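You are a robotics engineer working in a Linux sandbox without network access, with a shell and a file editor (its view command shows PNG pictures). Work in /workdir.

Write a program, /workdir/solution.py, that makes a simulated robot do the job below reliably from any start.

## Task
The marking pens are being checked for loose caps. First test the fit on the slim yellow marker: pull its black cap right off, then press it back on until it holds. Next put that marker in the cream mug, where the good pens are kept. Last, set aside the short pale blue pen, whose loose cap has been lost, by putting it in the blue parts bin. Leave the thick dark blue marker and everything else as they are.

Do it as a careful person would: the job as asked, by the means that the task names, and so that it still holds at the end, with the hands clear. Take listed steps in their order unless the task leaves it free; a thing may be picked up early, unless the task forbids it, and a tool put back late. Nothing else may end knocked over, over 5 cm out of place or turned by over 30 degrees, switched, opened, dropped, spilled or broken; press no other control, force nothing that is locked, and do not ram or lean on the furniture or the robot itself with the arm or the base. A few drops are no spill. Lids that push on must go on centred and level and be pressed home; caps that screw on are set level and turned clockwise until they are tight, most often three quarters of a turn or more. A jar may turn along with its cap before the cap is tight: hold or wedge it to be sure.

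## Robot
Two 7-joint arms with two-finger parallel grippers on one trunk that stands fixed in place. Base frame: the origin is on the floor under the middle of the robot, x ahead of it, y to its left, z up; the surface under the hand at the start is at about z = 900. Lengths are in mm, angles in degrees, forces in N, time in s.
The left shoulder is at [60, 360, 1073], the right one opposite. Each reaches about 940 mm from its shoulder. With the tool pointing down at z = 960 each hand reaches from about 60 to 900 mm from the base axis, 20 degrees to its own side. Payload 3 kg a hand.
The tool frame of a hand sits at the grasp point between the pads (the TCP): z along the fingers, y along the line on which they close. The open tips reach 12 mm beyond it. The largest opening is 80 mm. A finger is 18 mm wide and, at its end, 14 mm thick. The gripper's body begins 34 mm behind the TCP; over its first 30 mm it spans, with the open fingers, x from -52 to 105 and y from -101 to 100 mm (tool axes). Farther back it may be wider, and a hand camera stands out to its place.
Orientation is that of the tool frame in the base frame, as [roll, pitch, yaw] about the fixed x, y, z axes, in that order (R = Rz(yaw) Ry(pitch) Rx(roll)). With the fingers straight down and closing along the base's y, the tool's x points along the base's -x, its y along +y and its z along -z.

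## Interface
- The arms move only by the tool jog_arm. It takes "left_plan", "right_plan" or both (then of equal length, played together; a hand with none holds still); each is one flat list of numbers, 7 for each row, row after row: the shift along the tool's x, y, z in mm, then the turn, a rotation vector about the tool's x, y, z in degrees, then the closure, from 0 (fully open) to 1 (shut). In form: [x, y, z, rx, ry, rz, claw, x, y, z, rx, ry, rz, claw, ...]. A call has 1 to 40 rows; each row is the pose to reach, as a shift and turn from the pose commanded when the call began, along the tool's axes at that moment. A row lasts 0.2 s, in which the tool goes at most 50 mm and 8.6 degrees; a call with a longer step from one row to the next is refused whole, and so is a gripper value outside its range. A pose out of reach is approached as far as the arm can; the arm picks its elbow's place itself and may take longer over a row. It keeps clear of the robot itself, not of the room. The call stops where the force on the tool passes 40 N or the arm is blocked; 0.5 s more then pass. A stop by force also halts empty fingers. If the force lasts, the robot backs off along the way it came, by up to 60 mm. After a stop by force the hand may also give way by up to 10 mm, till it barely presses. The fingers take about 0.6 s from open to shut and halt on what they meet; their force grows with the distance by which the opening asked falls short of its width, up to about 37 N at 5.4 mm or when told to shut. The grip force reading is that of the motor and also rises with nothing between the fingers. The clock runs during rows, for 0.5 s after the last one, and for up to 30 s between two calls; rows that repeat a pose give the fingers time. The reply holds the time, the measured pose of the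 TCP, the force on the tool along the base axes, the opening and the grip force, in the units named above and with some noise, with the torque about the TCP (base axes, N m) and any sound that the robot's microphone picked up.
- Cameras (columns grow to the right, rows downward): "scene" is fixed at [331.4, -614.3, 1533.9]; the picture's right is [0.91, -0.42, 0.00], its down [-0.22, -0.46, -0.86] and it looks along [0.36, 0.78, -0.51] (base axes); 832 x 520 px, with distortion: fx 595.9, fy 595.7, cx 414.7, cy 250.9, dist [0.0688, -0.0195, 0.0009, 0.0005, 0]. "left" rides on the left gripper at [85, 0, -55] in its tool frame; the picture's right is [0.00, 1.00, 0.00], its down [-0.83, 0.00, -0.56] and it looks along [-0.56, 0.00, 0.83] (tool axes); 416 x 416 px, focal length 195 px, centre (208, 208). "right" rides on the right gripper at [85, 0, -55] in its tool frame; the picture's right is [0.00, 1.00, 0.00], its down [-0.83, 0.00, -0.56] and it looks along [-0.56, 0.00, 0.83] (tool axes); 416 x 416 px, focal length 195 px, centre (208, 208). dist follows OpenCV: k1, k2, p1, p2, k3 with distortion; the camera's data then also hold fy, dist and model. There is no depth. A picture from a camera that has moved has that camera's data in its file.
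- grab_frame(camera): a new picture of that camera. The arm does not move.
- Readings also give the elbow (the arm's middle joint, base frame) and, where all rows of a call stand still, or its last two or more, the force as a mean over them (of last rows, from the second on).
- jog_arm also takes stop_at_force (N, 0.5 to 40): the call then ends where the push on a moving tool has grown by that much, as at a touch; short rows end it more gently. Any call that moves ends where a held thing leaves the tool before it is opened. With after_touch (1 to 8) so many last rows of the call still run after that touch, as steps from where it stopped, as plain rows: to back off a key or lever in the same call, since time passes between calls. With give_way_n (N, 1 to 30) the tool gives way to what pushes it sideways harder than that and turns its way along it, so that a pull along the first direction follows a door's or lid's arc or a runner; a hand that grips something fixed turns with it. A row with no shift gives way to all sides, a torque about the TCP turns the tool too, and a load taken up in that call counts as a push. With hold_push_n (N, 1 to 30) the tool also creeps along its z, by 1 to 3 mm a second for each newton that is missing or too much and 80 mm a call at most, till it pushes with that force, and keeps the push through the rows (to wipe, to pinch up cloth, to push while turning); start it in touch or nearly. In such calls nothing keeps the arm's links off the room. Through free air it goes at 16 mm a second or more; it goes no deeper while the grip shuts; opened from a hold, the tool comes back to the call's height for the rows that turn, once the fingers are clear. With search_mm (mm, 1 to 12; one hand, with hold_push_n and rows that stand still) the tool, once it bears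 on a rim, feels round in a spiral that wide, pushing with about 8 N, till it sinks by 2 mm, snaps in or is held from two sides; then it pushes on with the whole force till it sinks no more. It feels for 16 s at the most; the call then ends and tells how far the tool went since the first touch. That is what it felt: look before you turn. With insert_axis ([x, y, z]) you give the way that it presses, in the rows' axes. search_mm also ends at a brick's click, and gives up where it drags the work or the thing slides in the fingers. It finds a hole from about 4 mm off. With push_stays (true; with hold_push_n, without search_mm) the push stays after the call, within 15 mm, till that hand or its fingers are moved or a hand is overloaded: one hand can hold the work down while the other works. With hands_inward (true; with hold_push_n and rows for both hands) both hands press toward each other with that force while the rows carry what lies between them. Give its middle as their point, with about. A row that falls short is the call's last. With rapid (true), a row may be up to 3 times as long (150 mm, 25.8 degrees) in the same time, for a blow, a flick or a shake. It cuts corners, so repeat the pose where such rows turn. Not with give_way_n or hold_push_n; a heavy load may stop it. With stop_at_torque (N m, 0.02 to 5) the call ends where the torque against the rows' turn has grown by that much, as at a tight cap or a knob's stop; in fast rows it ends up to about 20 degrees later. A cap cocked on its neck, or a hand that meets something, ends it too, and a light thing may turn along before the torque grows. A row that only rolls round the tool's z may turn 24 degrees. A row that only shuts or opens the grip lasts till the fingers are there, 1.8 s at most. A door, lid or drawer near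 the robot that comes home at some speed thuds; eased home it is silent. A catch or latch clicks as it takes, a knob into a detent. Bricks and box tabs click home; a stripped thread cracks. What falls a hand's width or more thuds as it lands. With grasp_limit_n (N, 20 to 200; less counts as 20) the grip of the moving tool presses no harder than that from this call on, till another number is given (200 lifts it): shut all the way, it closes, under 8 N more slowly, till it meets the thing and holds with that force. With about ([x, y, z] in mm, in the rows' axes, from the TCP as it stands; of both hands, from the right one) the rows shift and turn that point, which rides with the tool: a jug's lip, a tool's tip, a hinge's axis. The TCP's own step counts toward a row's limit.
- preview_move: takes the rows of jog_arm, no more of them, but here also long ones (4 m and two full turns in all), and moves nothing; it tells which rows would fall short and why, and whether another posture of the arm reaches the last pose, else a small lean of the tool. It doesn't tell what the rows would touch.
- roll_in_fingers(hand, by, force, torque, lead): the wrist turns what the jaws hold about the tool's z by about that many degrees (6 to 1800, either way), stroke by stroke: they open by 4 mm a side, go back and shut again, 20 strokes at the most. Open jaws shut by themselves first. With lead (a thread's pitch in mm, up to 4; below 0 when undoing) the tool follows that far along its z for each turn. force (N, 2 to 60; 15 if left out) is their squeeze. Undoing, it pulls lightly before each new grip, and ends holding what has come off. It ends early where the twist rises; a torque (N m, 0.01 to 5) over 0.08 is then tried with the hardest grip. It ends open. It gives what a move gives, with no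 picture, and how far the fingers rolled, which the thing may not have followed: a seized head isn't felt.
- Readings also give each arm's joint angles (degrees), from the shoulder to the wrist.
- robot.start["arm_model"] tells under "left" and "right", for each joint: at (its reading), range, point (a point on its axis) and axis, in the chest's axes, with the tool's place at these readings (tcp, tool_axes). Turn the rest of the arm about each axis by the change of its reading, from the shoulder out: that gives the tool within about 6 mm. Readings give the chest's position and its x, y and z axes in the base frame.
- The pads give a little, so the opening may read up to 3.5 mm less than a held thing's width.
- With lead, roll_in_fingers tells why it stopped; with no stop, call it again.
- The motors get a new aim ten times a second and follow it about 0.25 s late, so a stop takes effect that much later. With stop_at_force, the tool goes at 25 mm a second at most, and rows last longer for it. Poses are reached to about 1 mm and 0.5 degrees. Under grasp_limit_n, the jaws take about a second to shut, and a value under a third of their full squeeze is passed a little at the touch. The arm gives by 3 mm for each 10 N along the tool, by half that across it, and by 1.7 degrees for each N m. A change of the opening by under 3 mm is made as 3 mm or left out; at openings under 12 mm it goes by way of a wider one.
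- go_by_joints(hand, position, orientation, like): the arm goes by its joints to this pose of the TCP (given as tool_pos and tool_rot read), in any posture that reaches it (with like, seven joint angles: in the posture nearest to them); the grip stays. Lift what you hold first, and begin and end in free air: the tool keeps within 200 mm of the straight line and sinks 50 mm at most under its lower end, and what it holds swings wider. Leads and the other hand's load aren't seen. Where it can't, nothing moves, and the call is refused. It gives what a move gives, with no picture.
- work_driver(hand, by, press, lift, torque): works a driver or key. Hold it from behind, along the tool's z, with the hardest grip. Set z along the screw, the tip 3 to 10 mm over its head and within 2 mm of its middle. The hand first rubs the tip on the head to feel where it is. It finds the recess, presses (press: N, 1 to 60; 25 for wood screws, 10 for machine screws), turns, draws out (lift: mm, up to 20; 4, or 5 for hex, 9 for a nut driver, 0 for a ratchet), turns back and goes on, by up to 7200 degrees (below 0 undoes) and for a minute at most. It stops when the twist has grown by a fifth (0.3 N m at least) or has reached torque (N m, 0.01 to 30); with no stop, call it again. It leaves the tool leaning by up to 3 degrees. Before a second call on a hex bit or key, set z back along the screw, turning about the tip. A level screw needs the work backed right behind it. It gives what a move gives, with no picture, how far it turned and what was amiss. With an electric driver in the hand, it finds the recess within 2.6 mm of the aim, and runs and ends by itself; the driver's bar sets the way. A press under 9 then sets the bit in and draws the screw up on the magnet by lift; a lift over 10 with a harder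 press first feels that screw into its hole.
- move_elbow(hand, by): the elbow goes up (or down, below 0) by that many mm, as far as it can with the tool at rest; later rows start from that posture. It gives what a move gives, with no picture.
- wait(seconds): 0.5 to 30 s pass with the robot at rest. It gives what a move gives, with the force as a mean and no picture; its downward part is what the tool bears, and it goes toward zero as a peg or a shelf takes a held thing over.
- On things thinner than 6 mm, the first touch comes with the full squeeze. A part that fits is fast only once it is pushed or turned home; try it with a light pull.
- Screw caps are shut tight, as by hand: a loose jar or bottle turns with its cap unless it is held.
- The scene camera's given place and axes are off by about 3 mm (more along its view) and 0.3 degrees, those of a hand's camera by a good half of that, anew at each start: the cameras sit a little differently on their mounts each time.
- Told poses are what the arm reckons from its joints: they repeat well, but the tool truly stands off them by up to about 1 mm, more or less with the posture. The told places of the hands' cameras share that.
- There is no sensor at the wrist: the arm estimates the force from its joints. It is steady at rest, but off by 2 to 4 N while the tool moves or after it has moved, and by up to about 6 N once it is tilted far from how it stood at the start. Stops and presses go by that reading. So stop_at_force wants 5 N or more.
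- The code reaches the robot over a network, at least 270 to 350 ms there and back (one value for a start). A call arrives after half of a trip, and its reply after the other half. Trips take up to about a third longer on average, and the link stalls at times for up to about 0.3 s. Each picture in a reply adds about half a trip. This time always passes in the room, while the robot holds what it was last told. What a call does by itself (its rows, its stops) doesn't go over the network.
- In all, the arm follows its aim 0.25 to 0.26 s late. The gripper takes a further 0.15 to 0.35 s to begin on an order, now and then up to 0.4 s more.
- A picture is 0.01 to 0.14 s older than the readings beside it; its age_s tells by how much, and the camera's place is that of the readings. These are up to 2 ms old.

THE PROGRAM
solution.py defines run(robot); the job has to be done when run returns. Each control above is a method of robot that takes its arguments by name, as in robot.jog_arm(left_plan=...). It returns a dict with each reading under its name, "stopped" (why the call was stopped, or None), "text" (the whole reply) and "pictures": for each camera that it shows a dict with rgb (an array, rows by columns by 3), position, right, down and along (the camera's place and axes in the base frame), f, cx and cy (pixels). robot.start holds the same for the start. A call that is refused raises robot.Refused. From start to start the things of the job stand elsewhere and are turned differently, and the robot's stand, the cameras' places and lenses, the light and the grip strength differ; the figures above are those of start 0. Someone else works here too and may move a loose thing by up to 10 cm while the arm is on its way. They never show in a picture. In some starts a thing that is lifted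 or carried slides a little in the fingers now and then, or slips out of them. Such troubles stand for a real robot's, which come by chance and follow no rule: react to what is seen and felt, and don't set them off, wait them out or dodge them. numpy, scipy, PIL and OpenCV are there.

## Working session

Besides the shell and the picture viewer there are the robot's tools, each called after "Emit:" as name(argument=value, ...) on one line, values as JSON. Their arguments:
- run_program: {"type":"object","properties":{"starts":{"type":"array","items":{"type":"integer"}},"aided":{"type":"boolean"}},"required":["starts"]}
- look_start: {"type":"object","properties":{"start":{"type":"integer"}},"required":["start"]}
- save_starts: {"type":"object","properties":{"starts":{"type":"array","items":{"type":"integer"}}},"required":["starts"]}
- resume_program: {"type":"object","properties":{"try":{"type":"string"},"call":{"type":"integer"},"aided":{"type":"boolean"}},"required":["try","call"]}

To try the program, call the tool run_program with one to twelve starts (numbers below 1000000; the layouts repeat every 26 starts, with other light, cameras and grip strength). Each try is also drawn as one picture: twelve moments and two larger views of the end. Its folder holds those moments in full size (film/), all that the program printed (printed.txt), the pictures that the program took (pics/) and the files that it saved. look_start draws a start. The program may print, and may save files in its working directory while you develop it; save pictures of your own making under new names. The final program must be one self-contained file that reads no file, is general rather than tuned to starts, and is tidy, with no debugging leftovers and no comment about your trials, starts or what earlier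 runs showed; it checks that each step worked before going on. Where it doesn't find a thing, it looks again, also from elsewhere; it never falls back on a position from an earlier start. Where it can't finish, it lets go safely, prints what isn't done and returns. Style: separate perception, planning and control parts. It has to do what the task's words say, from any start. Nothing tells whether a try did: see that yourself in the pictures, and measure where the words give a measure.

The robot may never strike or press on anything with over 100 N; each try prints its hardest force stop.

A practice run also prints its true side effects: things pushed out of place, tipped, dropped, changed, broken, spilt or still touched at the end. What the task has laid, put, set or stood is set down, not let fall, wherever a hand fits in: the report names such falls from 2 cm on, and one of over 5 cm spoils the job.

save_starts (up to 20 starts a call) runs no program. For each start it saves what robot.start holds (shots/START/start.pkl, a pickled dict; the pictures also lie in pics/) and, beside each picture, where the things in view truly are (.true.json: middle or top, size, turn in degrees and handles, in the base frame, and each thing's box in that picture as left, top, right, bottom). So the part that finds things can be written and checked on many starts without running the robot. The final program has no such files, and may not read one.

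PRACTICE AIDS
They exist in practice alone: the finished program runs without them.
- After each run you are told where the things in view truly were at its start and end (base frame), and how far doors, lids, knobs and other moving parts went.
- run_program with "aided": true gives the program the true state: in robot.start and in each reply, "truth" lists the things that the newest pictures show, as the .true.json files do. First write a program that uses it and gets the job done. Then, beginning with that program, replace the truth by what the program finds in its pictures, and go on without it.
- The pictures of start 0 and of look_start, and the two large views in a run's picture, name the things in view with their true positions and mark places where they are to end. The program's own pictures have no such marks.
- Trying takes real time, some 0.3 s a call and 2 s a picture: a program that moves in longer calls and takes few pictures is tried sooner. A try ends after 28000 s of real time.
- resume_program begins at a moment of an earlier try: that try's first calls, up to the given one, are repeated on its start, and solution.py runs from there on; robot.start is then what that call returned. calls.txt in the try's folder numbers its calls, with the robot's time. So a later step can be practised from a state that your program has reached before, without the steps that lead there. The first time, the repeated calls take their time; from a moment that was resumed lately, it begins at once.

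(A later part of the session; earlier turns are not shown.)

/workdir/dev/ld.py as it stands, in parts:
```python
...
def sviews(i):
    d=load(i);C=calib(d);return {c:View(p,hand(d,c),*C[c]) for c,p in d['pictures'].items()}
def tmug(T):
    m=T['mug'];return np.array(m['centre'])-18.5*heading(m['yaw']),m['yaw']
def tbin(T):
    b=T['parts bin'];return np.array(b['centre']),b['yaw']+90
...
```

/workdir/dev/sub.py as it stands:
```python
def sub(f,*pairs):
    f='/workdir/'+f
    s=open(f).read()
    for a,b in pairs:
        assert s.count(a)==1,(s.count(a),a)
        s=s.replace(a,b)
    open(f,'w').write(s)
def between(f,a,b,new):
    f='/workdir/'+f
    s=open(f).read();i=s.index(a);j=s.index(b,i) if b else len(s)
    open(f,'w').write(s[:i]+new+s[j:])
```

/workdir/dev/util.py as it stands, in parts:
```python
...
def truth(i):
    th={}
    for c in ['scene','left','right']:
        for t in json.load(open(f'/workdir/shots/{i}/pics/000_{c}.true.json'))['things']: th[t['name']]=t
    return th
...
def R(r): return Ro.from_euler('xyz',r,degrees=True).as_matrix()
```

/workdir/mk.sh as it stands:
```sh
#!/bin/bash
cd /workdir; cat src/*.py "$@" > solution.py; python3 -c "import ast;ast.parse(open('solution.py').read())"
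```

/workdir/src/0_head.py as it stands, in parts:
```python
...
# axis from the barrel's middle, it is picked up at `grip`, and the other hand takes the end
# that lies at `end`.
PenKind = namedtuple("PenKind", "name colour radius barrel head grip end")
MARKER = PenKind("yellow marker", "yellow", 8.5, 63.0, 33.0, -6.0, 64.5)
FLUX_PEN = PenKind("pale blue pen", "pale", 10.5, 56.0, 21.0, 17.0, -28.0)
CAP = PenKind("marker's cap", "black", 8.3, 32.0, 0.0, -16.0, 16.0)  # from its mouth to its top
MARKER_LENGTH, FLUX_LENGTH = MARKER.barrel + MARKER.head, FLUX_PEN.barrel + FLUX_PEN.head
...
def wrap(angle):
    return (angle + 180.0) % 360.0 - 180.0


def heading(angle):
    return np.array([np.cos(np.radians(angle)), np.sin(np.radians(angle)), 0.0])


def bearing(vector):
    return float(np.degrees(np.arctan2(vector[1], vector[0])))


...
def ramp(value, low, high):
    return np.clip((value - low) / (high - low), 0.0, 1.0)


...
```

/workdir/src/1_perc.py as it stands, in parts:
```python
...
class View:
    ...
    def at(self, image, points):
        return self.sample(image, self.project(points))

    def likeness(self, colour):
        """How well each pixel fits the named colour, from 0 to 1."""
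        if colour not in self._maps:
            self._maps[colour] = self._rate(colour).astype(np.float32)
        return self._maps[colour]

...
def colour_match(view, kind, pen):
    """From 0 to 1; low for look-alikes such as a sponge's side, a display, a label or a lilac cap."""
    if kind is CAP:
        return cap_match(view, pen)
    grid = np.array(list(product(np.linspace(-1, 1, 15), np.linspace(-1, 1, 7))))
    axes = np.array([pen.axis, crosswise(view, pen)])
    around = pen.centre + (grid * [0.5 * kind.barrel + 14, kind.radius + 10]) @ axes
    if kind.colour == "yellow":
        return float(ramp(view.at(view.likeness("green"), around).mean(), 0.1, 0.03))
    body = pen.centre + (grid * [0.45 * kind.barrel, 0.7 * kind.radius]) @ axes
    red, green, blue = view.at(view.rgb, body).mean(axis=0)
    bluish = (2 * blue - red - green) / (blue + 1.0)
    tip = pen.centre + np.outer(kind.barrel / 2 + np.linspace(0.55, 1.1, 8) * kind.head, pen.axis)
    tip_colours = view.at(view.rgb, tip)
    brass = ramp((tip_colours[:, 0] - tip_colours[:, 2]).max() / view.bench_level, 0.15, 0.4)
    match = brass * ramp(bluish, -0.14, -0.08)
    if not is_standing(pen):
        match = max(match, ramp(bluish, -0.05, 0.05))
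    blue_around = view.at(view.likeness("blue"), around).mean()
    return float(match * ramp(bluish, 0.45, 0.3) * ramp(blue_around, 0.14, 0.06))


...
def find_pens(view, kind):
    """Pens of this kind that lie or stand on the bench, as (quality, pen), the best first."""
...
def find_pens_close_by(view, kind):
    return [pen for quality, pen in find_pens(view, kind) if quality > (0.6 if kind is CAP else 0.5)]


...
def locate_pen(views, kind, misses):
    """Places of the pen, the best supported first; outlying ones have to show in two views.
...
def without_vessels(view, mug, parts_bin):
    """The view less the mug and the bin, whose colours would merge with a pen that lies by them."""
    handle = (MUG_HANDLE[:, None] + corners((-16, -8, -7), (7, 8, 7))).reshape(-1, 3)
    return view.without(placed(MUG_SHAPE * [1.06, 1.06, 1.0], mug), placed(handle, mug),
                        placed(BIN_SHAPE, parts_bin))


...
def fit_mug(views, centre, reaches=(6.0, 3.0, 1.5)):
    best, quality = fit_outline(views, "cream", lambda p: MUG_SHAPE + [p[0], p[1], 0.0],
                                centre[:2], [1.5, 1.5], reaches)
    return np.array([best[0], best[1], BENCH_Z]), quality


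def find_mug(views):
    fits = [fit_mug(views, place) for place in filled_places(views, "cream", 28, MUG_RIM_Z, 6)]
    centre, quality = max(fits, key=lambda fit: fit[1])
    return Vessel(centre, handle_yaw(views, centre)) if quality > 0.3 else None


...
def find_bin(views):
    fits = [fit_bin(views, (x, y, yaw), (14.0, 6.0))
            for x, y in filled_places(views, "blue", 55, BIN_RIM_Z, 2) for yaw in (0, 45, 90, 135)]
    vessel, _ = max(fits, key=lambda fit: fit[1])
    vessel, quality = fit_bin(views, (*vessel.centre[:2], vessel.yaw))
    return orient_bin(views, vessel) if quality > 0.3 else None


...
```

```bash
cd /workdir; sed -n '1,/r\[.close.\]=/p' dev/t40.py > dev/t41.py; cat >> dev/t41.py <<'E'
def final(r,k,lo,hi):
    b=r[k];m=ramp(r['brass'],.15,.4)*ramp(b,-.14,-.08)
    if not r['standing']: m=max(m,ramp(b,lo,hi))
    return r['q']*m*ramp(b,.45,.3)*ramp(r['blue'],.14,.06)
fake=lambda r: not r['true'] and (r['brass']<0.24 or r['standing'])
for k,lo,hi in (('old',-.05,.05),('c',-.05,.05),('c',-.08,.02),('a',-.08,.02)):
    print(k,lo,hi)
    for nm,sel in (('measure',lambda r:r['true'] and 160<r['dist']<260),('far',lambda r:r['true'] and r['dist']>260)):
        v=np.array([final(r,k,lo,hi) for r in R if sel(r)]);print('   ',nm,len(v),np.percentile(v,[0,1,5,25]).round(2).tolist(),(v<.35).sum(),(v<.5).sum())
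    F=[r for r in R if fake(r)];print('    false far',sum(final(r,k,lo,hi)>(.5 if r['standing'] else .35) for r in F if r['dist']>260),'close',[(r['src'],r['rel'][:2].round().tolist(),round(final(r,k,lo,hi),2)) for r in F if r['dist']<260 and final(r,k,lo,hi)>.3])
print([(r['src'],round(r['q'],2),round(r['dist']),round(r['c'],2),round(r['brass'],2)) for r in R if r['true'] and 160<r['dist']<260 and final(r,'c',-.08,.02)<.68])
E
python3 dev/t41.py | sed 's/np.float[0-9]*//g'
```

```text
old -0.05 0.05
    measure 78 [0.0, 0.29, 0.47, 0.83] 1 6
    far 631 [0.0, 0.0, 0.42, 0.76] 26 44
    false far 91 close [(('035_start112', 112, 'p23_right'), [-41.0, -14.0], (0.7)), (('035_start107', 107, 'p17_right'), [-79.0, -7.0], (0.57)), (('033_start13', 13, 'p16_right'), [59.0, -202.0], (0.4)), (('014_start54', 54, 'p22_right'), [11.0, -74.0], (0.55)), (('010_start36', 36, 'p12_right'), [-151.0, -161.0], (0.35))]
c -0.05 0.05
    measure 78 [0.4, 0.43, 0.47, 0.85] 0 5
    far 631 [0.0, 0.2, 0.5, 0.75] 21 33
    false far 76 close [(('035_start112', 112, 'p23_right'), [-41.0, -14.0], (0.7)), (('035_start107', 107, 'p17_right'), [-79.0, -7.0], (0.57)), (('014_start54', 54, 'p22_right'), [11.0, -74.0], (0.55)), (('010_start36', 36, 'p12_right'), [-151.0, -161.0], (0.35))]
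c -0.08 0.02
    measure 78 [0.44, 0.47, 0.65, 0.86] 0 2
    far 631 [0.0, 0.32, 0.54, 0.79] 8 23
    false far 91 close [(('035_start112', 112, 'p23_right'), [-41.0, -14.0], (0.7)), (('035_start107', 107, 'p17_right'), [-79.0, -7.0], (0.57)), (('014_start54', 54, 'p22_right'), [11.0, -74.0], (0.55)), (('010_start36', 36, 'p12_right'), [-151.0, -161.0], (0.35))]
a -0.08 0.02
    measure 78 [0.44, 0.47, 0.65, 0.86] 0 2
    far 631 [0.0, 0.21, 0.54, 0.79] 12 26
    false far 95 close [(('035_start112', 112, 'p23_right'), [-41.0, -14.0], (0.7)), (('035_start107', 107, 'p17_right'), [-79.0, -7.0], (0.57)), (('014_start54', 54, 'p22_right'), [11.0, -74.0], (0.55)), (('010_start36', 36, 'p12_right'), [-151.0, -161.0], (0.35))]
[(('035_start111', 111, 'p19_right'), (0.58), 178, (0.07), (1.35)), (('034_start11', 11, 'p14_right'), (0.44), 259, (0.12), (0.77)), (('033_start13', 13, 'p16_right'), (0.7), 202, (0.0), (0.29)), (('023_start24', 24, 'p18_left'), (0.68), 199, (0.19), (0.72)), (('021_start14', 14, 'p13_right'), (0.71), 193, (0.02), (0.17)), (('021_start14', 14, 'p30_right'), (0.66), 193, (0.02), (-0.02)), (('019_start43', 43, 'p07_right'), (0.67), 239, (0.1), (0.79)), (('014_start54', 54, 'p13_right'), (0.48), 201, (0.06), (0.35))]
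```

```bash
cd /workdir; python3 - <<'E'
import sys; sys.path.insert(0,'dev')
from sub import *
sub('src/1_perc.py',
("""    def likeness(self, colour):""","""    def bright_colour(self, points):
        \"\"\"The mean colour at these points, balanced the less the nearer the camera is to clipping it.\"\"\"
        raw = self.at(self.rgb, points) / self.gains
        return (raw * self.gains ** ramp(raw.max(axis=1, keepdims=True), 255, 200)).mean(axis=0)

    def likeness(self, colour):"""),
("red, green, blue = view.at(view.rgb, body).mean(axis=0)","red, green, blue = view.bright_colour(body)"),
("max(match, ramp(bluish, -0.05, 0.05))","max(match, ramp(bluish, -0.08, 0.02))"),
("if quality > (0.6 if kind is CAP else 0.5)]","if quality > kind.least_match]"))
sub('src/0_head.py',
("""that lies at `end`.
PenKind = namedtuple("PenKind", "name colour radius barrel head grip end")""","""that lies at `end`. From close by, it has to fit the picture better than `least_match`.
PenKind = namedtuple("PenKind", "name colour radius barrel head grip end least_match")"""),
("-6.0, 64.5)","-6.0, 64.5, 0.5)"),("17.0, -28.0)","17.0, -28.0, 0.4)"),("-16.0, 16.0)","-16.0, 16.0, 0.6)"))
E
cat > dev/t42.py <<'E'
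exec(open('/workdir/dev/ld.py').read())
from multiprocessing import Pool
import os
def one(i):
    T={**truth(i%26),**truth(i)};V=list(sviews(i).values());msg=[]
    mug,b=find_mug(V),find_bin(V)
    if mug is None or b is None: return i,['NONE',mug,b],None
    c,y=tmug(T);em=np.linalg.norm((mug.centre-c)[:2]);ey=abs(wrap(mug.yaw-y));c,y=tbin(T);eb=np.linalg.norm((b.centre-c)[:2]);eby=abs(wrap(b.yaw-y))
    if em>8 or ey>30: msg.append(f'mug {em:.0f} {ey:.0f}')
    if eb>10 or eby>4: msg.append(f'bin {eb:.0f} {eby:.0f}')
    W=[without_vessels(v,mug,b) for v in V];qs=[]
    for kind,n,off in((MARKER,'bullet marker',-12),(FLUX_PEN,'flux pen',-9.5)):
        t=np.array(T[n]['centre'])+off*heading(24)
        r=locate_pen(W,kind,())
        if len(r)!=1 or np.linalg.norm(r[0].centre-t)>12 or r[0].axis@heading(24)<.9: msg.append(f'{n} {[(p.centre-t)[:2].round().tolist()+[round(bearing(p.axis))] for p in r]}')
        qs.append([max([q for q,p in find_pens(w,kind) if np.linalg.norm(p.centre-t)<20],default=0) for w in W])
    return i,msg,(qs,[fit_mug([v],mug.centre)[1] for v in V],[v.bench_level for v in V],list(sviews(i)))
with Pool(2) as P: R=P.map(one,sorted(int(s) for s in os.listdir('shots')),1)
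for i,m,_ in R:
    if m: print(i,m)
Q=np.array([r[2][0] for r in R if r[2]]);print(R[0][2][3]);np.set_printoptions(precision=2)
print(np.percentile(Q,[0,5,15,50],axis=0).reshape(4,-1));print('mug',np.percentile([r[2][1] for r in R if r[2]],[0,5,50],axis=0),'level',np.percentile([r[2][2] for r in R if r[2]],[0,50,100],axis=0))
E
time python3 dev/t42.py
```

```text
11 ['bullet marker [[-12.0, 8.0, 23]]']
14 ['flux pen [[0.0, -0.0, 34], [346.0, -314.0, -165]]']
17 ['mug 3 65']
509 ['bullet marker [[0.0, 4.0, 21], [-19.0, -7.0, 0]]']
523 ['mug 8 2']
537 ['mug 6 61']
557 ['bin 11 0']
558 ['flux pen [[-5.0, -15.0, 32]]']
['scene', 'right', 'left']
[[0.   0.   0.56 0.71 0.65 0.  ]
 [0.62 0.52 0.66 0.74 0.82 0.  ]
 [0.67 0.58 0.74 0.76 0.9  0.  ]
 [0.72 0.65 0.8  0.9  0.96 0.94]]
mug [[0.5  0.   0.41]
 [0.54 0.   0.51]
 [0.65 0.6  0.65]] level [[44.11 49.06 51.44]
 [55.26 64.63 64.74]
 [71.52 92.88 84.56]]
real	3m34.556s
user	6m50.764s
sys	0m6.400s
```

```bash
cd /workdir; awk '/^5[5-9] |^6[0-8] /' runs/035_start107/log.txt | cut -c1-170; grep -h -B3 "STOP" runs/035_start11[012]/log.txt | grep -E "w0\.[0-9]+ (STOP|r)|w0.0 F" | grep -E "STOP" | grep -v "w18\.\|w17\.\|w2[0-2]\." | cut -c1-150
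```

```text
55 t119 l[479.7,300.3,1260.1] F[-1,-0,0] w27.1 R[535.5,-173.4,913.3] F[-0,-0,1] w38.0  
56 t121 l[479.8,300.3,1260] F[-1,-0,0] w27.1 R[535.6,-173.4,913.4] F[-0,0,1] w22.3  
57 t123 l[479.9,300.3,1259.9] F[-2,-0,0] w27.1 R[535.4,-174.5,1041.6] F[0,-1,0] w22.5  
58 t128 L[546.4,73.6,1161.5] F[-2,3,0] w27.1 R[547.4,-44.8,1045.3] F[-2,-2,-1] w22.5  
59 t130 L[546.9,73.9,1161.7] F[-2,3,0] w0.0 r[547.5,-44.8,1045.2] F[-1,-2,-1] w22.3  
60 t131 L[547.6,13.4,1099.9] F[-2,3,1] w0.0 r[547.2,-44.3,1045.4] F[-2,-3,-1] w22.3  
61 t134 L[547.3,-13.5,1073.6] F[-3,1,1] w0.0 r[547.3,-44.5,1044.1] F[-2,-2,-1] w22.3 STOP 
62 t135 L[546.7,-13.8,1072.1] F[-2,3,5] w0.0 r[547,-44.9,1042.5] F[-2,-4,-4] w22.3  
63 t136 L[545.7,28.2,1112.9] F[-3,0,-1] w0.0 r[547.8,-45,1044] F[-2,-4,0] w22.3  
64 t137 L[545.5,27.8,1125.2] F[-2,1,-2] w0.0 r[547.6,-44.9,1043.8] F[-1,-2,1] w22.3  
65 t141 l[479.8,300.4,1259.8] F[0,-0,-2] w0.0 r[547.6,-44.8,1043.9] F[-0,-3,-1] w22.3  
66 t142 l[480,300.1,1259.5] F[1,0,-1] w0.0 R[547.8,-87.3,1085.7] F[-1,-2,-1] w22.3  
67 t143 l[479.7,300.1,1259.8] F[0,0,-1] w0.0 R[547,-87.5,1125.8] F[-2,-3,-1] w0.0 STOP heard: thud
68 t147 l[479.8,300,1259.7] F[0,0,-0] w0.0 r[440.1,-210.3,1320.1] F[0,-2,-0] w0.0  
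66 t138 L[533,163,1182.4] F[-3,-1,-2] w27.4 R[540.2,-37.6,1044.5] F[2,-0,1] w0.0 STOP heard: thud
13 t32 L[575.1,174.9,1194.3] F[0,2,1] w79.9 R[605.8,8.2,1044.5] F[-2,0,-1] w0.0 STOP heard: thud
36 t74 L[553.5,203.2,1208] F[1,0,-1] w79.9 R[575.4,-11.5,1043.4] F[-1,-1,-1] w0.0 STOP heard: thud, thud
69 t173 L[675,19.6,1122.9] F[0,0,1] w0.0 r[439.6,-210,1320] F[-0,-1,0] w45.2 STOP heard: thud
```

```bash
cd /workdir; ./mk.sh; awk 'length>110{print FILENAME": "FNR}' solution.py; wc -l solution.py; tail -5 solution.py; grep -n -i -E "truth|pickle|open\(|debug|trial|run [0-9]|start [0-9]" solution.py; python3 - <<'E'
import ast,re
src=open('/workdir/solution.py').read();t=ast.parse(src)
names=[n.name for n in ast.walk(t) if isinstance(n,(ast.FunctionDef,ast.ClassDef))]
for n in t.body:
    if isinstance(n,ast.Assign): names+=[x.id for x in ast.walk(n.targets[0]) if isinstance(x,ast.Name)]
    if isinstance(n,(ast.Import,ast.ImportFrom)): names+=[a.asname or a.name for a in n.names]
print('unused',[n for n in names if len(re.findall(r'\b'+n+r'\b',src))<2])
E
```

```text
1666 solution.py
            job.clear_hands()
            break
        except Setback as trouble:
            print(f"Setback while clearing the hands: {trouble}.")
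    print("Not done: " + "; ".join(remaining) + "." if remaining else "The job is done.")
unused []
```

Emit:
run_program(starts=[114,115,116,117,118,120,121,122,123,125,126,127])

```text
start 114: the program ran to its end; ended at 176 s after 80 calls; force stops 0; side effects: none; picture: runs/039_start114/film.png
truly, at the start (base frame, mm): bullet marker middle [660.0, 68.0, 908.0], turned -90.0 degrees; mug middle [560.0, 174.0, 947.0], turned -19.0 degrees; flux pen middle [582.0, -79.0, 910.0], turned -67.0 degrees; parts bin middle [900.0, 120.0, 962.0], turned -90.0 degrees; paint marker middle [567.0, 299.0, 912.0], turned -91.0 degrees; paint marker cap middle [605.0, 323.0, 912.0], turned -136.0 degrees; aluminium block middle [660.0, -290.0, 915.0], turned -90.0 degrees; kitchen scale tare button middle [714.0, -185.0, 919.0], slid to -0.0 (shut 0.0, open 2.0); kitchen scale middle [800.0, -130.0, 909.0], turned -90.0 degrees
truly, at the end (base frame, mm): mug middle [560.0, 174.0, 947.0], turned -19.0 degrees; flux pen middle [884.0, 107.0, 914.0], turned 125.0 degrees; parts bin middle [900.0, 120.0, 962.0], turned -90.0 degrees; bullet marker cap middle [544.0, 182.0, 986.0], turned 134.0 degrees; paint marker middle [567.0, 299.0, 912.0], turned -91.0 degrees; paint marker cap middle [605.0, 323.0, 912.0], turned -136.0 degrees
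truly, parts that move: kitchen scale tare button slides from 0 (shut) to 2 (open) mm: -0 at the start, -0 to -0 on the way, -0 at the end
The job is done.

start 115: the program ran to its end; ended at 420 s after 186 calls; force stops 0; side effects: none; picture: runs/039_start115/film.png
truly, at the start (base frame, mm): bullet marker middle [610.0, -32.0, 908.0], turned -90.0 degrees; mug middle [605.0, 339.0, 947.0], turned 129.0 degrees; flux pen middle [532.0, -179.0, 910.0], turned -67.0 degrees; parts bin middle [832.0, 18.0, 962.0], turned -180.0 degrees; paint marker middle [517.0, 199.0, 912.0], turned -91.0 degrees; paint marker cap middle [555.0, 223.0, 912.0], turned -136.0 degrees; kitchen scale tare button middle [664.0, -285.0, 919.0], slid to -0.0 (shut 0.0, open 2.0); aluminium block middle [610.0, -390.0, 915.0], turned -90.0 degrees; kitchen scale middle [750.0, -230.0, 909.0], turned -90.0 degrees; spray bottle trigger middle [883.0, 410.0, 1125.0], turned to -0.0 degrees (shut 0.0, open 20.0)
truly, at the end (base frame, mm): mug middle [605.0, 339.0, 947.0], turned 129.0 degrees; flux pen middle [854.0, 83.0, 914.0], turned 105.0 degrees; parts bin middle [832.0, 18.0, 962.0], turned -180.0 degrees; bullet marker cap middle [621.0, 325.0, 986.0], turned 135.0 degrees; paint marker cap middle [555.0, 223.0, 912.0], turned -136.0 degrees; paint marker middle [517.0, 199.0, 912.0], turned -91.0 degrees; spray bottle trigger middle [883.0, 410.0, 1125.0], turned to -0.0 degrees (shut 0.0, open 20.0); guide rail middle [580.0, 550.0, 907.0], turned -90.0 degrees; sponge middle [750.0, 380.0, 916.0]; desk fan vanes middle [787.0, 614.0, 1165.0], turned to 0.0 degrees (shut 0.0, open 180.0)
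truly, parts that move: kitchen scale tare button slides from 0 (shut) to 2 (open) mm: -0 at the start, -0 to -0 on the way, -0 at the end; spray bottle trigger turns from 0 (shut) to 20 (open) degrees: -0 at the start, -0 to -0 on the way, -0 at the end; desk fan vanes turns from 0 (shut) to 180 (open) degrees: 0 at the start, 0 to 0 on the way, 0 at the end; desk fan speed dial turns from 0 (shut) to 120 (open) degrees: 0 at the start, 0 to 0 on the way, 0 at the end
Setback: a move was stopped (stopped in row 12 (left hand): the held thing left the tool; the commanded pose is now the measured one).
Setback: a move was stopped (stopped in row 14 (right hand): the held thing left the tool; the commanded pose is now the measured one).
The job is done.

start 116: the program ran to its end; ended at 175 s after 81 calls; force stops 0; side effects: none; picture: runs/039_start116/film.png
truly, at the start (base frame, mm): bullet marker middle [660.0, 18.0, 908.0], turned -90.0 degrees; mug middle [666.0, 389.0, 947.0], turned 4.0 degrees; flux pen middle [582.0, -129.0, 910.0], turned -67.0 degrees; parts bin middle [887.0, 47.0, 962.0], turned -74.0 degrees; paint marker cap middle [605.0, 273.0, 912.0], turned -136.0 degrees; paint marker middle [567.0, 249.0, 912.0], turned -91.0 degrees; kitchen scale tare button middle [714.0, -235.0, 919.0], slid to -0.0 (shut 0.0, open 2.0); aluminium block middle [660.0, -340.0, 915.0], turned -90.0 degrees; kitchen scale middle [800.0, -180.0, 909.0], turned -90.0 degrees; sponge middle [800.0, 430.0, 916.0]; spray bottle trigger middle [933.0, 460.0, 1125.0], turned to -0.0 degrees (shut 0.0, open 20.0); guide rail middle [630.0, 600.0, 907.0], turned -90.0 degrees; sanding block middle [830.0, 270.0, 915.0], turned -85.0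 degrees; bullet marker cap middle [692.0, 33.0, 908.0], turned -134.0 degrees; desk fan vanes middle [837.0, 664.0, 1165.0], turned to 0.0 degrees (shut 0.0, open 180.0)
truly, at the end (base frame, mm): bullet marker middle [649.0, 391.0, 951.0], turned 136.0 degrees; mug middle [666.0, 389.0, 947.0], turned 4.0 degrees; flux pen middle [809.0, 57.0, 914.0], turned 113.0 degrees; parts bin middle [887.0, 47.0, 962.0], turned -74.0 degrees; bullet marker cap middle [649.0, 391.0, 986.0], turned 136.0 degrees; paint marker middle [567.0, 249.0, 912.0], turned -91.0 degrees; paint marker cap middle [605.0, 273.0, 912.0], turned -136.0 degrees
truly, parts that move: kitchen scale tare button slides from 0 (shut) to 2 (open) mm: -0 at the start, -0 to -0 on the way, -0 at the end; spray bottle trigger turns from 0 (shut) to 20 (open) degrees: -0 at the start, -0 to -0 on the way, -0 at the end; desk fan vanes turns from 0 (shut) to 180 (open) degrees: 0 at the start, 0 to 0 on the way, 0 at the end; desk fan speed dial turns from 0 (shut) to 120 (open) degrees: 0 at the start, 0 to 0 on the way, 0 at the end
The job is done.

start 117: the program ran to its end; ended at 186 s after 81 calls; force stops 0; side effects: none; picture: runs/039_start117/film.png
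truly, at the start (base frame, mm): bullet marker middle [660.0, 18.0, 908.0], turned -90.0 degrees; mug middle [716.0, 273.0, 947.0], turned -168.0 degrees; flux pen middle [582.0, -129.0, 910.0], turned -67.0 degrees; parts bin middle [932.0, 61.0, 962.0], turned -169.0 degrees; paint marker cap middle [605.0, 273.0, 912.0], turned -136.0 degrees; paint marker middle [567.0, 249.0, 912.0], turned -91.0 degrees; spray bottle trigger middle [933.0, 460.0, 1125.0], turned to -0.0 degrees (shut 0.0, open 20.0); kitchen scale tare button middle [714.0, -235.0, 919.0], slid to -0.0 (shut 0.0, open 2.0); aluminium block middle [660.0, -340.0, 915.0], turned -90.0 degrees; sanding block middle [830.0, 270.0, 915.0], turned -85.0 degrees; sponge middle [800.0, 430.0, 916.0]; kitchen scale middle [800.0, -180.0, 909.0], turned -90.0 degrees; bullet marker cap middle [692.0, 33.0, 908.0], turned -134.0 degrees
truly, at the end (base frame, mm): bullet marker middle [732.0, 278.0, 951.0], turned 136.0 degrees; mug middle [716.0, 273.0, 947.0], turned -168.0 degrees; flux pen middle [914.0, 130.0, 914.0], turned -123.0 degrees; parts bin middle [932.0, 61.0, 962.0], turned -169.0 degrees; paint marker middle [567.0, 249.0, 912.0], turned -91.0 degrees; paint marker cap middle [605.0, 273.0, 912.0], turned -136.0 degrees; bullet marker cap middle [732.0, 278.0, 986.0], turned 136.0 degrees
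truly, parts that move: spray bottle trigger turns from 0 (shut) to 20 (open) degrees: -0 at the start, -0 to -0 on the way, -0 at the end; kitchen scale tare button slides from 0 (shut) to 2 (open) mm: -0 at the start, -0 to -0 on the way, -0 at the end; desk fan vanes turns from 0 (shut) to 180 (open) degrees: 0 at the start, 0 to 0 on the way, 0 at the end; desk fan speed dial turns from 0 (shut) to 120 (open) degrees: 0 at the start, 0 to 0 on the way, 0 at the end
The job is done.

start 118: the program ran to its end; ended at 178 s after 80 calls; force stops 0; side effects: none; picture: runs/039_start118/film.png
truly, at the start (base frame, mm): bullet marker middle [660.0, 18.0, 908.0], turned -90.0 degrees; mug middle [510.0, 92.0, 947.0], turned -66.0 degrees; flux pen middle [582.0, -129.0, 910.0], turned -67.0 degrees; parts bin middle [900.0, 70.0, 962.0], turned -90.0 degrees; paint marker cap middle [605.0, 273.0, 912.0], turned -136.0 degrees; paint marker middle [567.0, 249.0, 912.0], turned -91.0 degrees; spray bottle trigger middle [933.0, 460.0, 1125.0], turned to -0.0 degrees (shut 0.0, open 20.0); sponge middle [800.0, 430.0, 916.0]; sanding block middle [830.0, 270.0, 915.0], turned -85.0 degrees; desk fan vanes middle [837.0, 664.0, 1165.0], turned to 0.0 degrees (shut 0.0, open 180.0); guide rail middle [630.0, 600.0, 907.0], turned -90.0 degrees; kitchen scale tare button middle [714.0, -235.0, 919.0], slid to -0.0 (shut 0.0, open 2.0); aluminium block middle [660.0, -340.0, 915.0], turned -90.0 degrees
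truly, at the end (base frame, mm): bullet marker middle [505.0, 112.0, 951.0], turned 135.0 degrees; mug middle [510.0, 92.0, 947.0], turned -66.0 degrees; flux pen middle [834.0, 44.0, 914.0], turned 76.0 degrees; parts bin middle [900.0, 70.0, 962.0], turned -90.0 degrees; bullet marker cap middle [505.0, 112.0, 986.0], turned 135.0 degrees; paint marker middle [567.0, 249.0, 912.0], turned -91.0 degrees; paint marker cap middle [605.0, 273.0, 912.0], turned -136.0 degrees
truly, parts that move: spray bottle trigger turns from 0 (shut) to 20 (open) degrees: -0 at the start, -0 to -0 on the way, -0 at the end; desk fan vanes turns from 0 (shut) to 180 (open) degrees: 0 at the start, 0 to 0 on the way, 0 at the end; kitchen scale tare button slides from 0 (shut) to 2 (open) mm: -0 at the start, -0 to -0 on the way, -0 at the end
The job is done.

start 120: the program ran to its end; ended at 441 s after 216 calls; force stops 1, the hardest at 40 N; side effects: none; picture: runs/039_start120/film.png
truly, at the start (base frame, mm): bullet marker middle [660.0, 68.0, 908.0], turned -90.0 degrees; mug middle [628.0, 203.0, 947.0], turned -1.0 degrees; flux pen middle [582.0, -79.0, 910.0], turned -67.0 degrees; parts bin middle [869.0, 143.0, 962.0], turned -75.0 degrees; paint marker cap middle [605.0, 323.0, 912.0], turned -136.0 degrees; paint marker middle [567.0, 299.0, 912.0], turned -91.0 degrees; kitchen scale tare button middle [714.0, -185.0, 919.0], slid to -0.0 (shut 0.0, open 2.0); spray bottle trigger middle [933.0, 510.0, 1125.0], turned to -0.0 degrees (shut 0.0, open 20.0); aluminium block middle [660.0, -290.0, 915.0], turned -90.0 degrees; sanding block middle [830.0, 320.0, 915.0], turned -85.0 degrees; sponge middle [800.0, 480.0, 916.0]
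truly, at the end (base frame, mm): bullet marker middle [608.0, 205.0, 951.0], turned 136.0 degrees; mug middle [628.0, 203.0, 947.0], turned -1.0 degrees; flux pen middle [888.0, 167.0, 914.0], turned 118.0 degrees; parts bin middle [869.0, 143.0, 962.0], turned -75.0 degrees; bullet marker cap middle [608.0, 205.0, 986.0], turned 136.0 degrees; paint marker middle [567.0, 299.0, 912.0], turned -91.0 degrees; paint marker cap middle [605.0, 323.0, 912.0], turned -136.0 degrees
truly, parts that move: kitchen scale tare button slides from 0 (shut) to 2 (open) mm: -0 at the start, -0 to -0 on the way, -0 at the end; spray bottle trigger turns from 0 (shut) to 20 (open) degrees: -0 at the start, -0 to -0 on the way, -0 at the end
Setback: a move was stopped (stopped in row 4 (right hand): the held thing left the tool; the commanded pose is now the measured one).
Setback: a move was stopped (stopped in row 8 (right hand): the held thing left the tool; the commanded pose is now the measured one).
Setback: a move was stopped (stopped in row 2 (right hand): the force on the tool passed its limit at 40 N (the readings are from after the stop); the commanded pose is now the measured one).
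The job is done.

start 121: the program ran to its end; ended at 225 s after 105 calls; force stops 0; side effects: none; picture: runs/039_start121/film.png
truly, at the start (base frame, mm): bullet marker middle [610.0, -32.0, 908.0], turned -90.0 degrees; mug middle [482.0, 322.0, 947.0], turned -159.0 degrees; flux pen middle [532.0, -179.0, 910.0], turned -67.0 degrees; parts bin middle [818.0, 19.0, 962.0], turned -120.0 degrees; kitchen scale tare button middle [664.0, -285.0, 919.0], slid to -0.0 (shut 0.0, open 2.0); paint marker middle [517.0, 199.0, 912.0], turned -91.0 degrees; paint marker cap middle [555.0, 223.0, 912.0], turned -136.0 degrees; aluminium block middle [610.0, -390.0, 915.0], turned -90.0 degrees; bullet marker cap middle [642.0, -17.0, 908.0], turned -134.0 degrees; kitchen scale middle [750.0, -230.0, 909.0], turned -90.0 degrees
truly, at the end (base frame, mm): mug middle [482.0, 322.0, 947.0], turned -159.0 degrees; flux pen middle [755.0, 28.0, 914.0], turned -120.0 degrees; parts bin middle [818.0, 19.0, 962.0], turned -120.0 degrees; bullet marker cap middle [501.0, 330.0, 986.0], turned 149.0 degrees; paint marker cap middle [555.0, 223.0, 912.0], turned -136.0 degrees; paint marker middle [517.0, 199.0, 912.0], turned -91.0 degrees; spray bottle trigger middle [883.0, 410.0, 1125.0], turned to -0.0 degrees (shut 0.0, open 20.0); guide rail middle [580.0, 550.0, 907.0], turned -90.0 degrees; sponge middle [750.0, 380.0, 916.0]; desk fan vanes middle [787.0, 614.0, 1165.0], turned to 0.0 degrees (shut 0.0, open 180.0)
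truly, parts that move: kitchen scale tare button slides from 0 (shut) to 2 (open) mm: -0 at the start, -0 to -0 on the way, -0 at the end; spray bottle trigger turns from 0 (shut) to 20 (open) degrees: -0 at the start, -0 to -0 on the way, -0 at the end; desk fan vanes turns from 0 (shut) to 180 (open) degrees: 0 at the start, 0 to 0 on the way, 0 at the end; desk fan speed dial turns from 0 (shut) to 120 (open) degrees: 0 at the start, 0 to 0 on the way, 0 at the end
Setback: a move was stopped (stopped in row 14 (right hand): the held thing left the tool; the commanded pose is now the measured one).
The job is done.

start 122: the program ran to its end; ended at 369 s after 176 calls; force stops 0; side effects: none; picture: runs/039_start122/film.png
truly, at the start (base frame, mm): bullet marker middle [610.0, 68.0, 908.0], turned -90.0 degrees; mug middle [663.0, 282.0, 947.0], turned -121.0 degrees; flux pen middle [532.0, -79.0, 910.0], turned -67.0 degrees; parts bin middle [850.0, 120.0, 962.0], turned -90.0 degrees; kitchen scale tare button middle [664.0, -185.0, 919.0], slid to -0.0 (shut 0.0, open 2.0); aluminium block middle [610.0, -290.0, 915.0], turned -90.0 degrees; kitchen scale middle [750.0, -130.0, 909.0], turned -90.0 degrees; spray bottle trigger middle [883.0, 510.0, 1125.0], turned to -0.0 degrees (shut 0.0, open 20.0); paint marker cap middle [555.0, 323.0, 912.0], turned -136.0 degrees; paint marker middle [517.0, 299.0, 912.0], turned -91.0 degrees; desk fan vanes middle [787.0, 714.0, 1165.0], turned to 0.0 degrees (shut 0.0, open 180.0); bullet marker cap middle [642.0, 83.0, 908.0], turned -134.0 degrees
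truly, at the end (base frame, mm): mug middle [663.0, 282.0, 947.0], turned -121.0 degrees; flux pen middle [907.0, 129.0, 914.0], turned -51.0 degrees; parts bin middle [850.0, 120.0, 962.0], turned -90.0 degrees; bullet marker cap middle [675.0, 299.0, 986.0], turned 120.0 degrees; paint marker middle [517.0, 299.0, 912.0], turned -91.0 degrees; paint marker cap middle [555.0, 323.0, 912.0], turned -136.0 degrees; aluminium block middle [610.0, -290.0, 915.0], turned -90.0 degrees
truly, parts that move: kitchen scale tare button slides from 0 (shut) to 2 (open) mm: -0 at the start, -0 to -0 on the way, -0 at the end; spray bottle trigger turns from 0 (shut) to 20 (open) degrees: -0 at the start, -0 to -0 on the way, -0 at the end; desk fan vanes turns from 0 (shut) to 180 (open) degrees: 0 at the start, 0 to 0 on the way, 0 at the end; desk fan speed dial turns from 0 (shut) to 120 (open) degrees: 0 at the start, 0 to 0 on the way, 0 at the end
Setback: the end of the pale blue pen is not where it should be.
Setback: a move was stopped (stopped in row 3 (left hand): the held thing left the tool; the commanded pose is now the measured one).
The job is done.

start 123: the program ran to its end; ended at 180 s after 82 calls; force stops 0; side effects: none; picture: runs/039_start123/film.png
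truly, at the start (base frame, mm): bullet marker middle [660.0, -32.0, 908.0], turned -90.0 degrees; mug middle [566.0, 82.0, 947.0], turned -152.0 degrees; flux pen middle [582.0, -179.0, 910.0], turned -67.0 degrees; parts bin middle [867.0, 46.0, 962.0], turned -106.0 degrees; kitchen scale tare button middle [714.0, -285.0, 919.0], slid to -0.0 (shut 0.0, open 2.0); aluminium block middle [660.0, -390.0, 915.0], turned -90.0 degrees; paint marker middle [567.0, 199.0, 912.0], turned -91.0 degrees; kitchen scale middle [800.0, -230.0, 909.0], turned -90.0 degrees; paint marker cap middle [605.0, 223.0, 912.0], turned -136.0 degrees
truly, at the end (base frame, mm): bullet marker middle [585.0, 91.0, 951.0], turned 129.0 degrees; mug middle [566.0, 82.0, 947.0], turned -152.0 degrees; flux pen middle [906.0, 72.0, 914.0], turned 94.0 degrees; parts bin middle [867.0, 46.0, 962.0], turned -106.0 degrees; bullet marker cap middle [585.0, 91.0, 986.0], turned 130.0 degrees; paint marker middle [567.0, 199.0, 912.0], turned -91.0 degrees; paint marker cap middle [605.0, 223.0, 912.0], turned -136.0 degrees
truly, parts that move: kitchen scale tare button slides from 0 (shut) to 2 (open) mm: -0 at the start, -0 to -0 on the way, -0 at the end
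The job is done.

start 125: the program ran to its end; ended at 264 s after 119 calls; force stops 0; side effects: none; picture: runs/039_start125/film.png
truly, at the start (base frame, mm): bullet marker middle [710.0, 68.0, 908.0], turned -90.0 degrees; mug middle [694.0, 440.0, 947.0], turned -116.0 degrees; flux pen middle [632.0, -79.0, 910.0], turned -67.0 degrees; parts bin middle [902.0, 100.0, 962.0], turned 2.0 degrees; paint marker middle [617.0, 299.0, 912.0], turned -91.0 degrees; paint marker cap middle [655.0, 323.0, 912.0], turned -136.0 degrees
truly, at the end (base frame, mm): bullet marker middle [702.0, 457.0, 951.0], turned 75.0 degrees; mug middle [694.0, 440.0, 947.0], turned -116.0 degrees; flux pen middle [889.0, 69.0, 914.0], turned 85.0 degrees; parts bin middle [902.0, 100.0, 962.0], turned 2.0 degrees; paint marker middle [617.0, 299.0, 912.0], turned -91.0 degrees; bullet marker cap middle [702.0, 457.0, 986.0], turned 75.0 degrees; paint marker cap middle [655.0, 323.0, 912.0], turned -136.0 degrees
truly, parts that move: spray bottle trigger turns from 0 (shut) to 20 (open) degrees: -0 at the start, -0 to -0 on the way, -0 at the end; desk fan vanes turns from 0 (shut) to 180 (open) degrees: 0 at the start, 0 to 0 on the way, 0 at the end; desk fan speed dial turns from 0 (shut) to 120 (open) degrees: 0 at the start, 0 to 0 on the way, 0 at the end; kitchen scale tare button slides from 0 (shut) to 2 (open) mm: -0 at the start, -0 to -0 on the way, -0 at the end
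Setback: the end of the yellow marker is not where it should be.
The job is done.

start 126: the program ran to its end; ended at 182 s after 81 calls; force stops 0; side effects: none; picture: runs/039_start126/film.png
truly, at the start (base frame, mm): bullet marker middle [610.0, 68.0, 908.0], turned -90.0 degrees; mug middle [591.0, 448.0, 947.0], turned -148.0 degrees; flux pen middle [532.0, -79.0, 910.0], turned -67.0 degrees; parts bin middle [850.0, 120.0, 962.0], turned -90.0 degrees; kitchen scale tare button middle [664.0, -185.0, 919.0], slid to -0.0 (shut 0.0, open 2.0); aluminium block middle [610.0, -290.0, 915.0], turned -90.0 degrees; paint marker cap middle [555.0, 323.0, 912.0], turned -136.0 degrees; paint marker middle [517.0, 299.0, 912.0], turned -91.0 degrees; kitchen scale middle [750.0, -130.0, 909.0], turned -90.0 degrees; bullet marker cap middle [642.0, 83.0, 908.0], turned -134.0 degrees; spray bottle trigger middle [883.0, 510.0, 1125.0], turned to -0.0 degrees (shut 0.0, open 20.0)
truly, at the end (base frame, mm): mug middle [591.0, 448.0, 947.0], turned -148.0 degrees; flux pen middle [904.0, 134.0, 914.0], turned -63.0 degrees; parts bin middle [850.0, 120.0, 962.0], turned -90.0 degrees; bullet marker cap middle [606.0, 461.0, 986.0], turned 135.0 degrees; paint marker middle [517.0, 299.0, 912.0], turned -91.0 degrees; paint marker cap middle [555.0, 323.0, 912.0], turned -136.0 degrees; aluminium block middle [610.0, -290.0, 915.0], turned -90.0 degrees
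truly, parts that move: kitchen scale tare button slides from 0 (shut) to 2 (open) mm: -0 at the start, -0 to -0 on the way, -0 at the end; spray bottle trigger turns from 0 (shut) to 20 (open) degrees: -0 at the start, -0 to -0 on the way, -0 at the end; desk fan vanes turns from 0 (shut) to 180 (open) degrees: 0 at the start, 0 to 0 on the way, 0 at the end; desk fan speed dial turns from 0 (shut) to 120 (open) degrees: 0 at the start, 0 to 0 on the way, 0 at the end
The job is done.

start 127: the program ran to its end; ended at 176 s after 80 calls; force stops 0; side effects: none; picture: runs/039_start127/film.png
truly, at the start (base frame, mm): bullet marker middle [660.0, 18.0, 908.0], turned -90.0 degrees; mug middle [704.0, 162.0, 947.0], turned 90.0 degrees; flux pen middle [582.0, -129.0, 910.0], turned -67.0 degrees; parts bin middle [900.0, 70.0, 962.0], turned -90.0 degrees; paint marker cap middle [605.0, 273.0, 912.0], turned -136.0 degrees; paint marker middle [567.0, 249.0, 912.0], turned -91.0 degrees; sanding block middle [830.0, 270.0, 915.0], turned -85.0 degrees; bullet marker cap middle [692.0, 33.0, 908.0], turned -134.0 degrees; spray bottle trigger middle [933.0, 460.0, 1125.0], turned to -0.0 degrees (shut 0.0, open 20.0); aluminium block middle [660.0, -340.0, 915.0], turned -90.0 degrees; kitchen scale tare button middle [714.0, -235.0, 919.0], slid to -0.0 (shut 0.0, open 2.0); sponge middle [800.0, 430.0, 916.0]
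truly, at the end (base frame, mm): bullet marker middle [704.0, 146.0, 951.0], turned 135.0 degrees; mug middle [704.0, 162.0, 947.0], turned 90.0 degrees; flux pen middle [863.0, 73.0, 914.0], turned -92.0 degrees; parts bin middle [900.0, 70.0, 962.0], turned -90.0 degrees; paint marker middle [567.0, 249.0, 912.0], turned -91.0 degrees; paint marker cap middle [605.0, 273.0, 912.0], turned -136.0 degrees; bullet marker cap middle [704.0, 146.0, 986.0], turned 135.0 degrees
truly, parts that move: spray bottle trigger turns from 0 (shut) to 20 (open) degrees: -0 at the start, -0 to -0 on the way, -0 at the end; kitchen scale tare button slides from 0 (shut) to 2 (open) mm: -0 at the start, -0 to -0 on the way, -0 at the end
The job is done.
```

```bash
cd /workdir; ls runs/039_start120 runs/039_start120/pics | tr '\n' ' ' | cut -c1-1500; echo; head -5 runs/039_start120/calls.txt | cut -c1-300; grep -n -i -E "force|left the tool" runs/039_start120/calls.txt | grep -v stop_at_force | cut -c1-250 | head
```

```text
runs/039_start120: calls.txt film film.png pics printed.txt solution.py  runs/039_start120/pics: 000_left.json 000_left.png 000_right.json 000_right.png 000_scene.json 000_scene.png 002_left.json 002_left.png 006_right.json 006_right.png 012_right.json 012_right.png 047_left.json 047_left.png 056_left.json 056_left.png 058_left.json 058_left.png 059_scene.json 059_scene.png 065_right.json 065_right.png 071_right.json 071_right.png 081_scene.json 081_scene.png 082_left.json 082_left.png 083_right.json 083_right.png 087_right.json 087_right.png 092_scene.json 092_scene.png 093_left.json 093_left.png 094_right.json 094_right.png 096_right.json 096_right.png 101_left.json 101_left.png 107_scene.json 107_scene.png 108_left.json 108_left.png 109_right.json 109_right.png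 119_scene.json 119_scene.png 120_left.json 120_left.png 121_right.json 121_right.png 124_left.json 124_left.png 129_left.json 129_left.png 134_scene.json 134_scene.png 135_right.json 135_right.png 145_right.json 145_right.png 150_right.json 150_right.png 161_scene.json 161_scene.png 162_left.json 162_left.png 163_right.json 163_right.png 165_scene.json 165_scene.png 166_left.json 166_left.png 167_right.json 167_right.png 170_right.json 170_right.png 175_right.json 175_right.png 198_scene.json 198_scene.png 199_left.json 199_left.png 200_right.json 200_right.png 211_scene.json 211_scene.png 212_left.json 212_left.png 213_right.json 213_right.png 215_scene.json 215_scene.png 216_left.json 216_left.png 217_right.json 2

1 4.9 s jog_arm
2 5.2 s grab_frame
3 7.3 s go_by_joints
4 10.2 s jog_arm
5 10.5 s grab_frame
```

View /workdir/runs/039_start120/film.png

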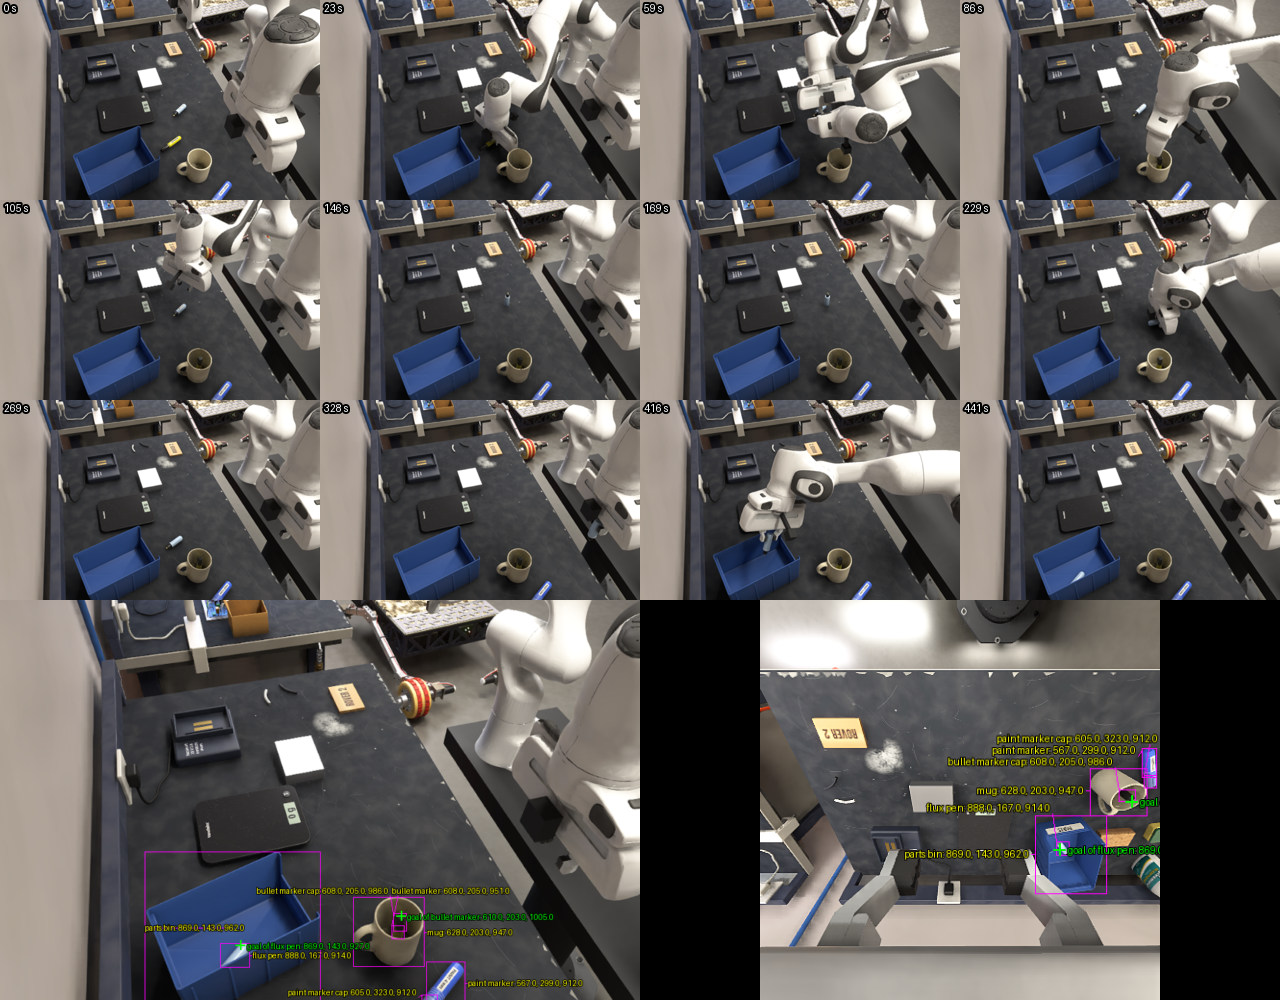

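```bash
cd /workdir; sed -n 168,200p runs/039_start120/calls.txt | awk '{printf "%s:%s%s ", $1,$2,($4=="jog_arm"?"":substr($4,1,2))}'; echo; ls runs/039_start120/film; python3 - <<'E'
import cv2,numpy as np
d='/workdir/runs/039_start120/pics/'
ims=[cv2.imread(d+n+'.png') for n in ('170_right','175_right','199_left','200_right')]
cv2.imwrite('/workdir/dev/z.png',np.hstack(ims))
E
```

```text
168:334.3 169:335.7 170:343.7 171:345.0 172:346.6 173:348.2 174:349.4 175:352.5go 176:353.5 177:353.8gr 178:354.7gr 179:355.2gr 180:358.4 181:358.8gr 182:359.5gr 183:360.0gr 184:366.6 185:369.8 186:370.1gr 187:372.4 188:373.5 189:377.9 190:378.3gr 191:381.1 192:382.9 193:384.6 194:389.6 195:391.4 196:392.8 197:395.2 198:396.6 199:397.6 200:399.7 
00_0s.png
01_23s.png
02_59s.png
03_86s.png
04_105s.png
05_146s.png
06_169s.png
07_229s.png
08_269s.png
09_328s.png
10_416s.png
11_441s.png
```

View /workdir/dev/z.png

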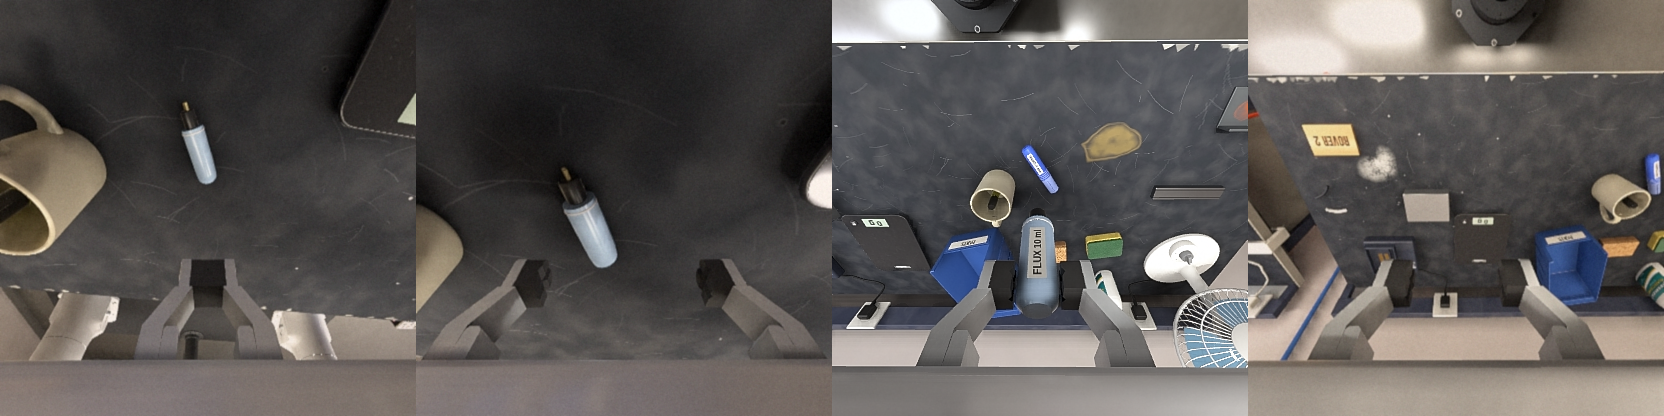

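```bash
cd /workdir; sed -n 140,168p runs/039_start120/calls.txt | awk '{printf "%s:%s%s ", $1,$2,($4=="jog_arm"?"":substr($4,1,2))}'; cp solution.py dev/final_039.py
```

```text
140:279.1gr 141:281.6 142:282.7 143:287.1 144:287.4gr 145:290.2 146:292.3 147:293.9 148:298.3 149:300.1 150:301.5 151:304.0 152:305.4 153:306.4 154:308.4 155:310.7 156:312.7 157:314.5 158:315.7 159:316.9 160:317.9 161:321.6go 162:322.9 163:323.9 164:327.3go 165:327.6gr 166:328.2gr 167:328.7gr 168:334.3 
```

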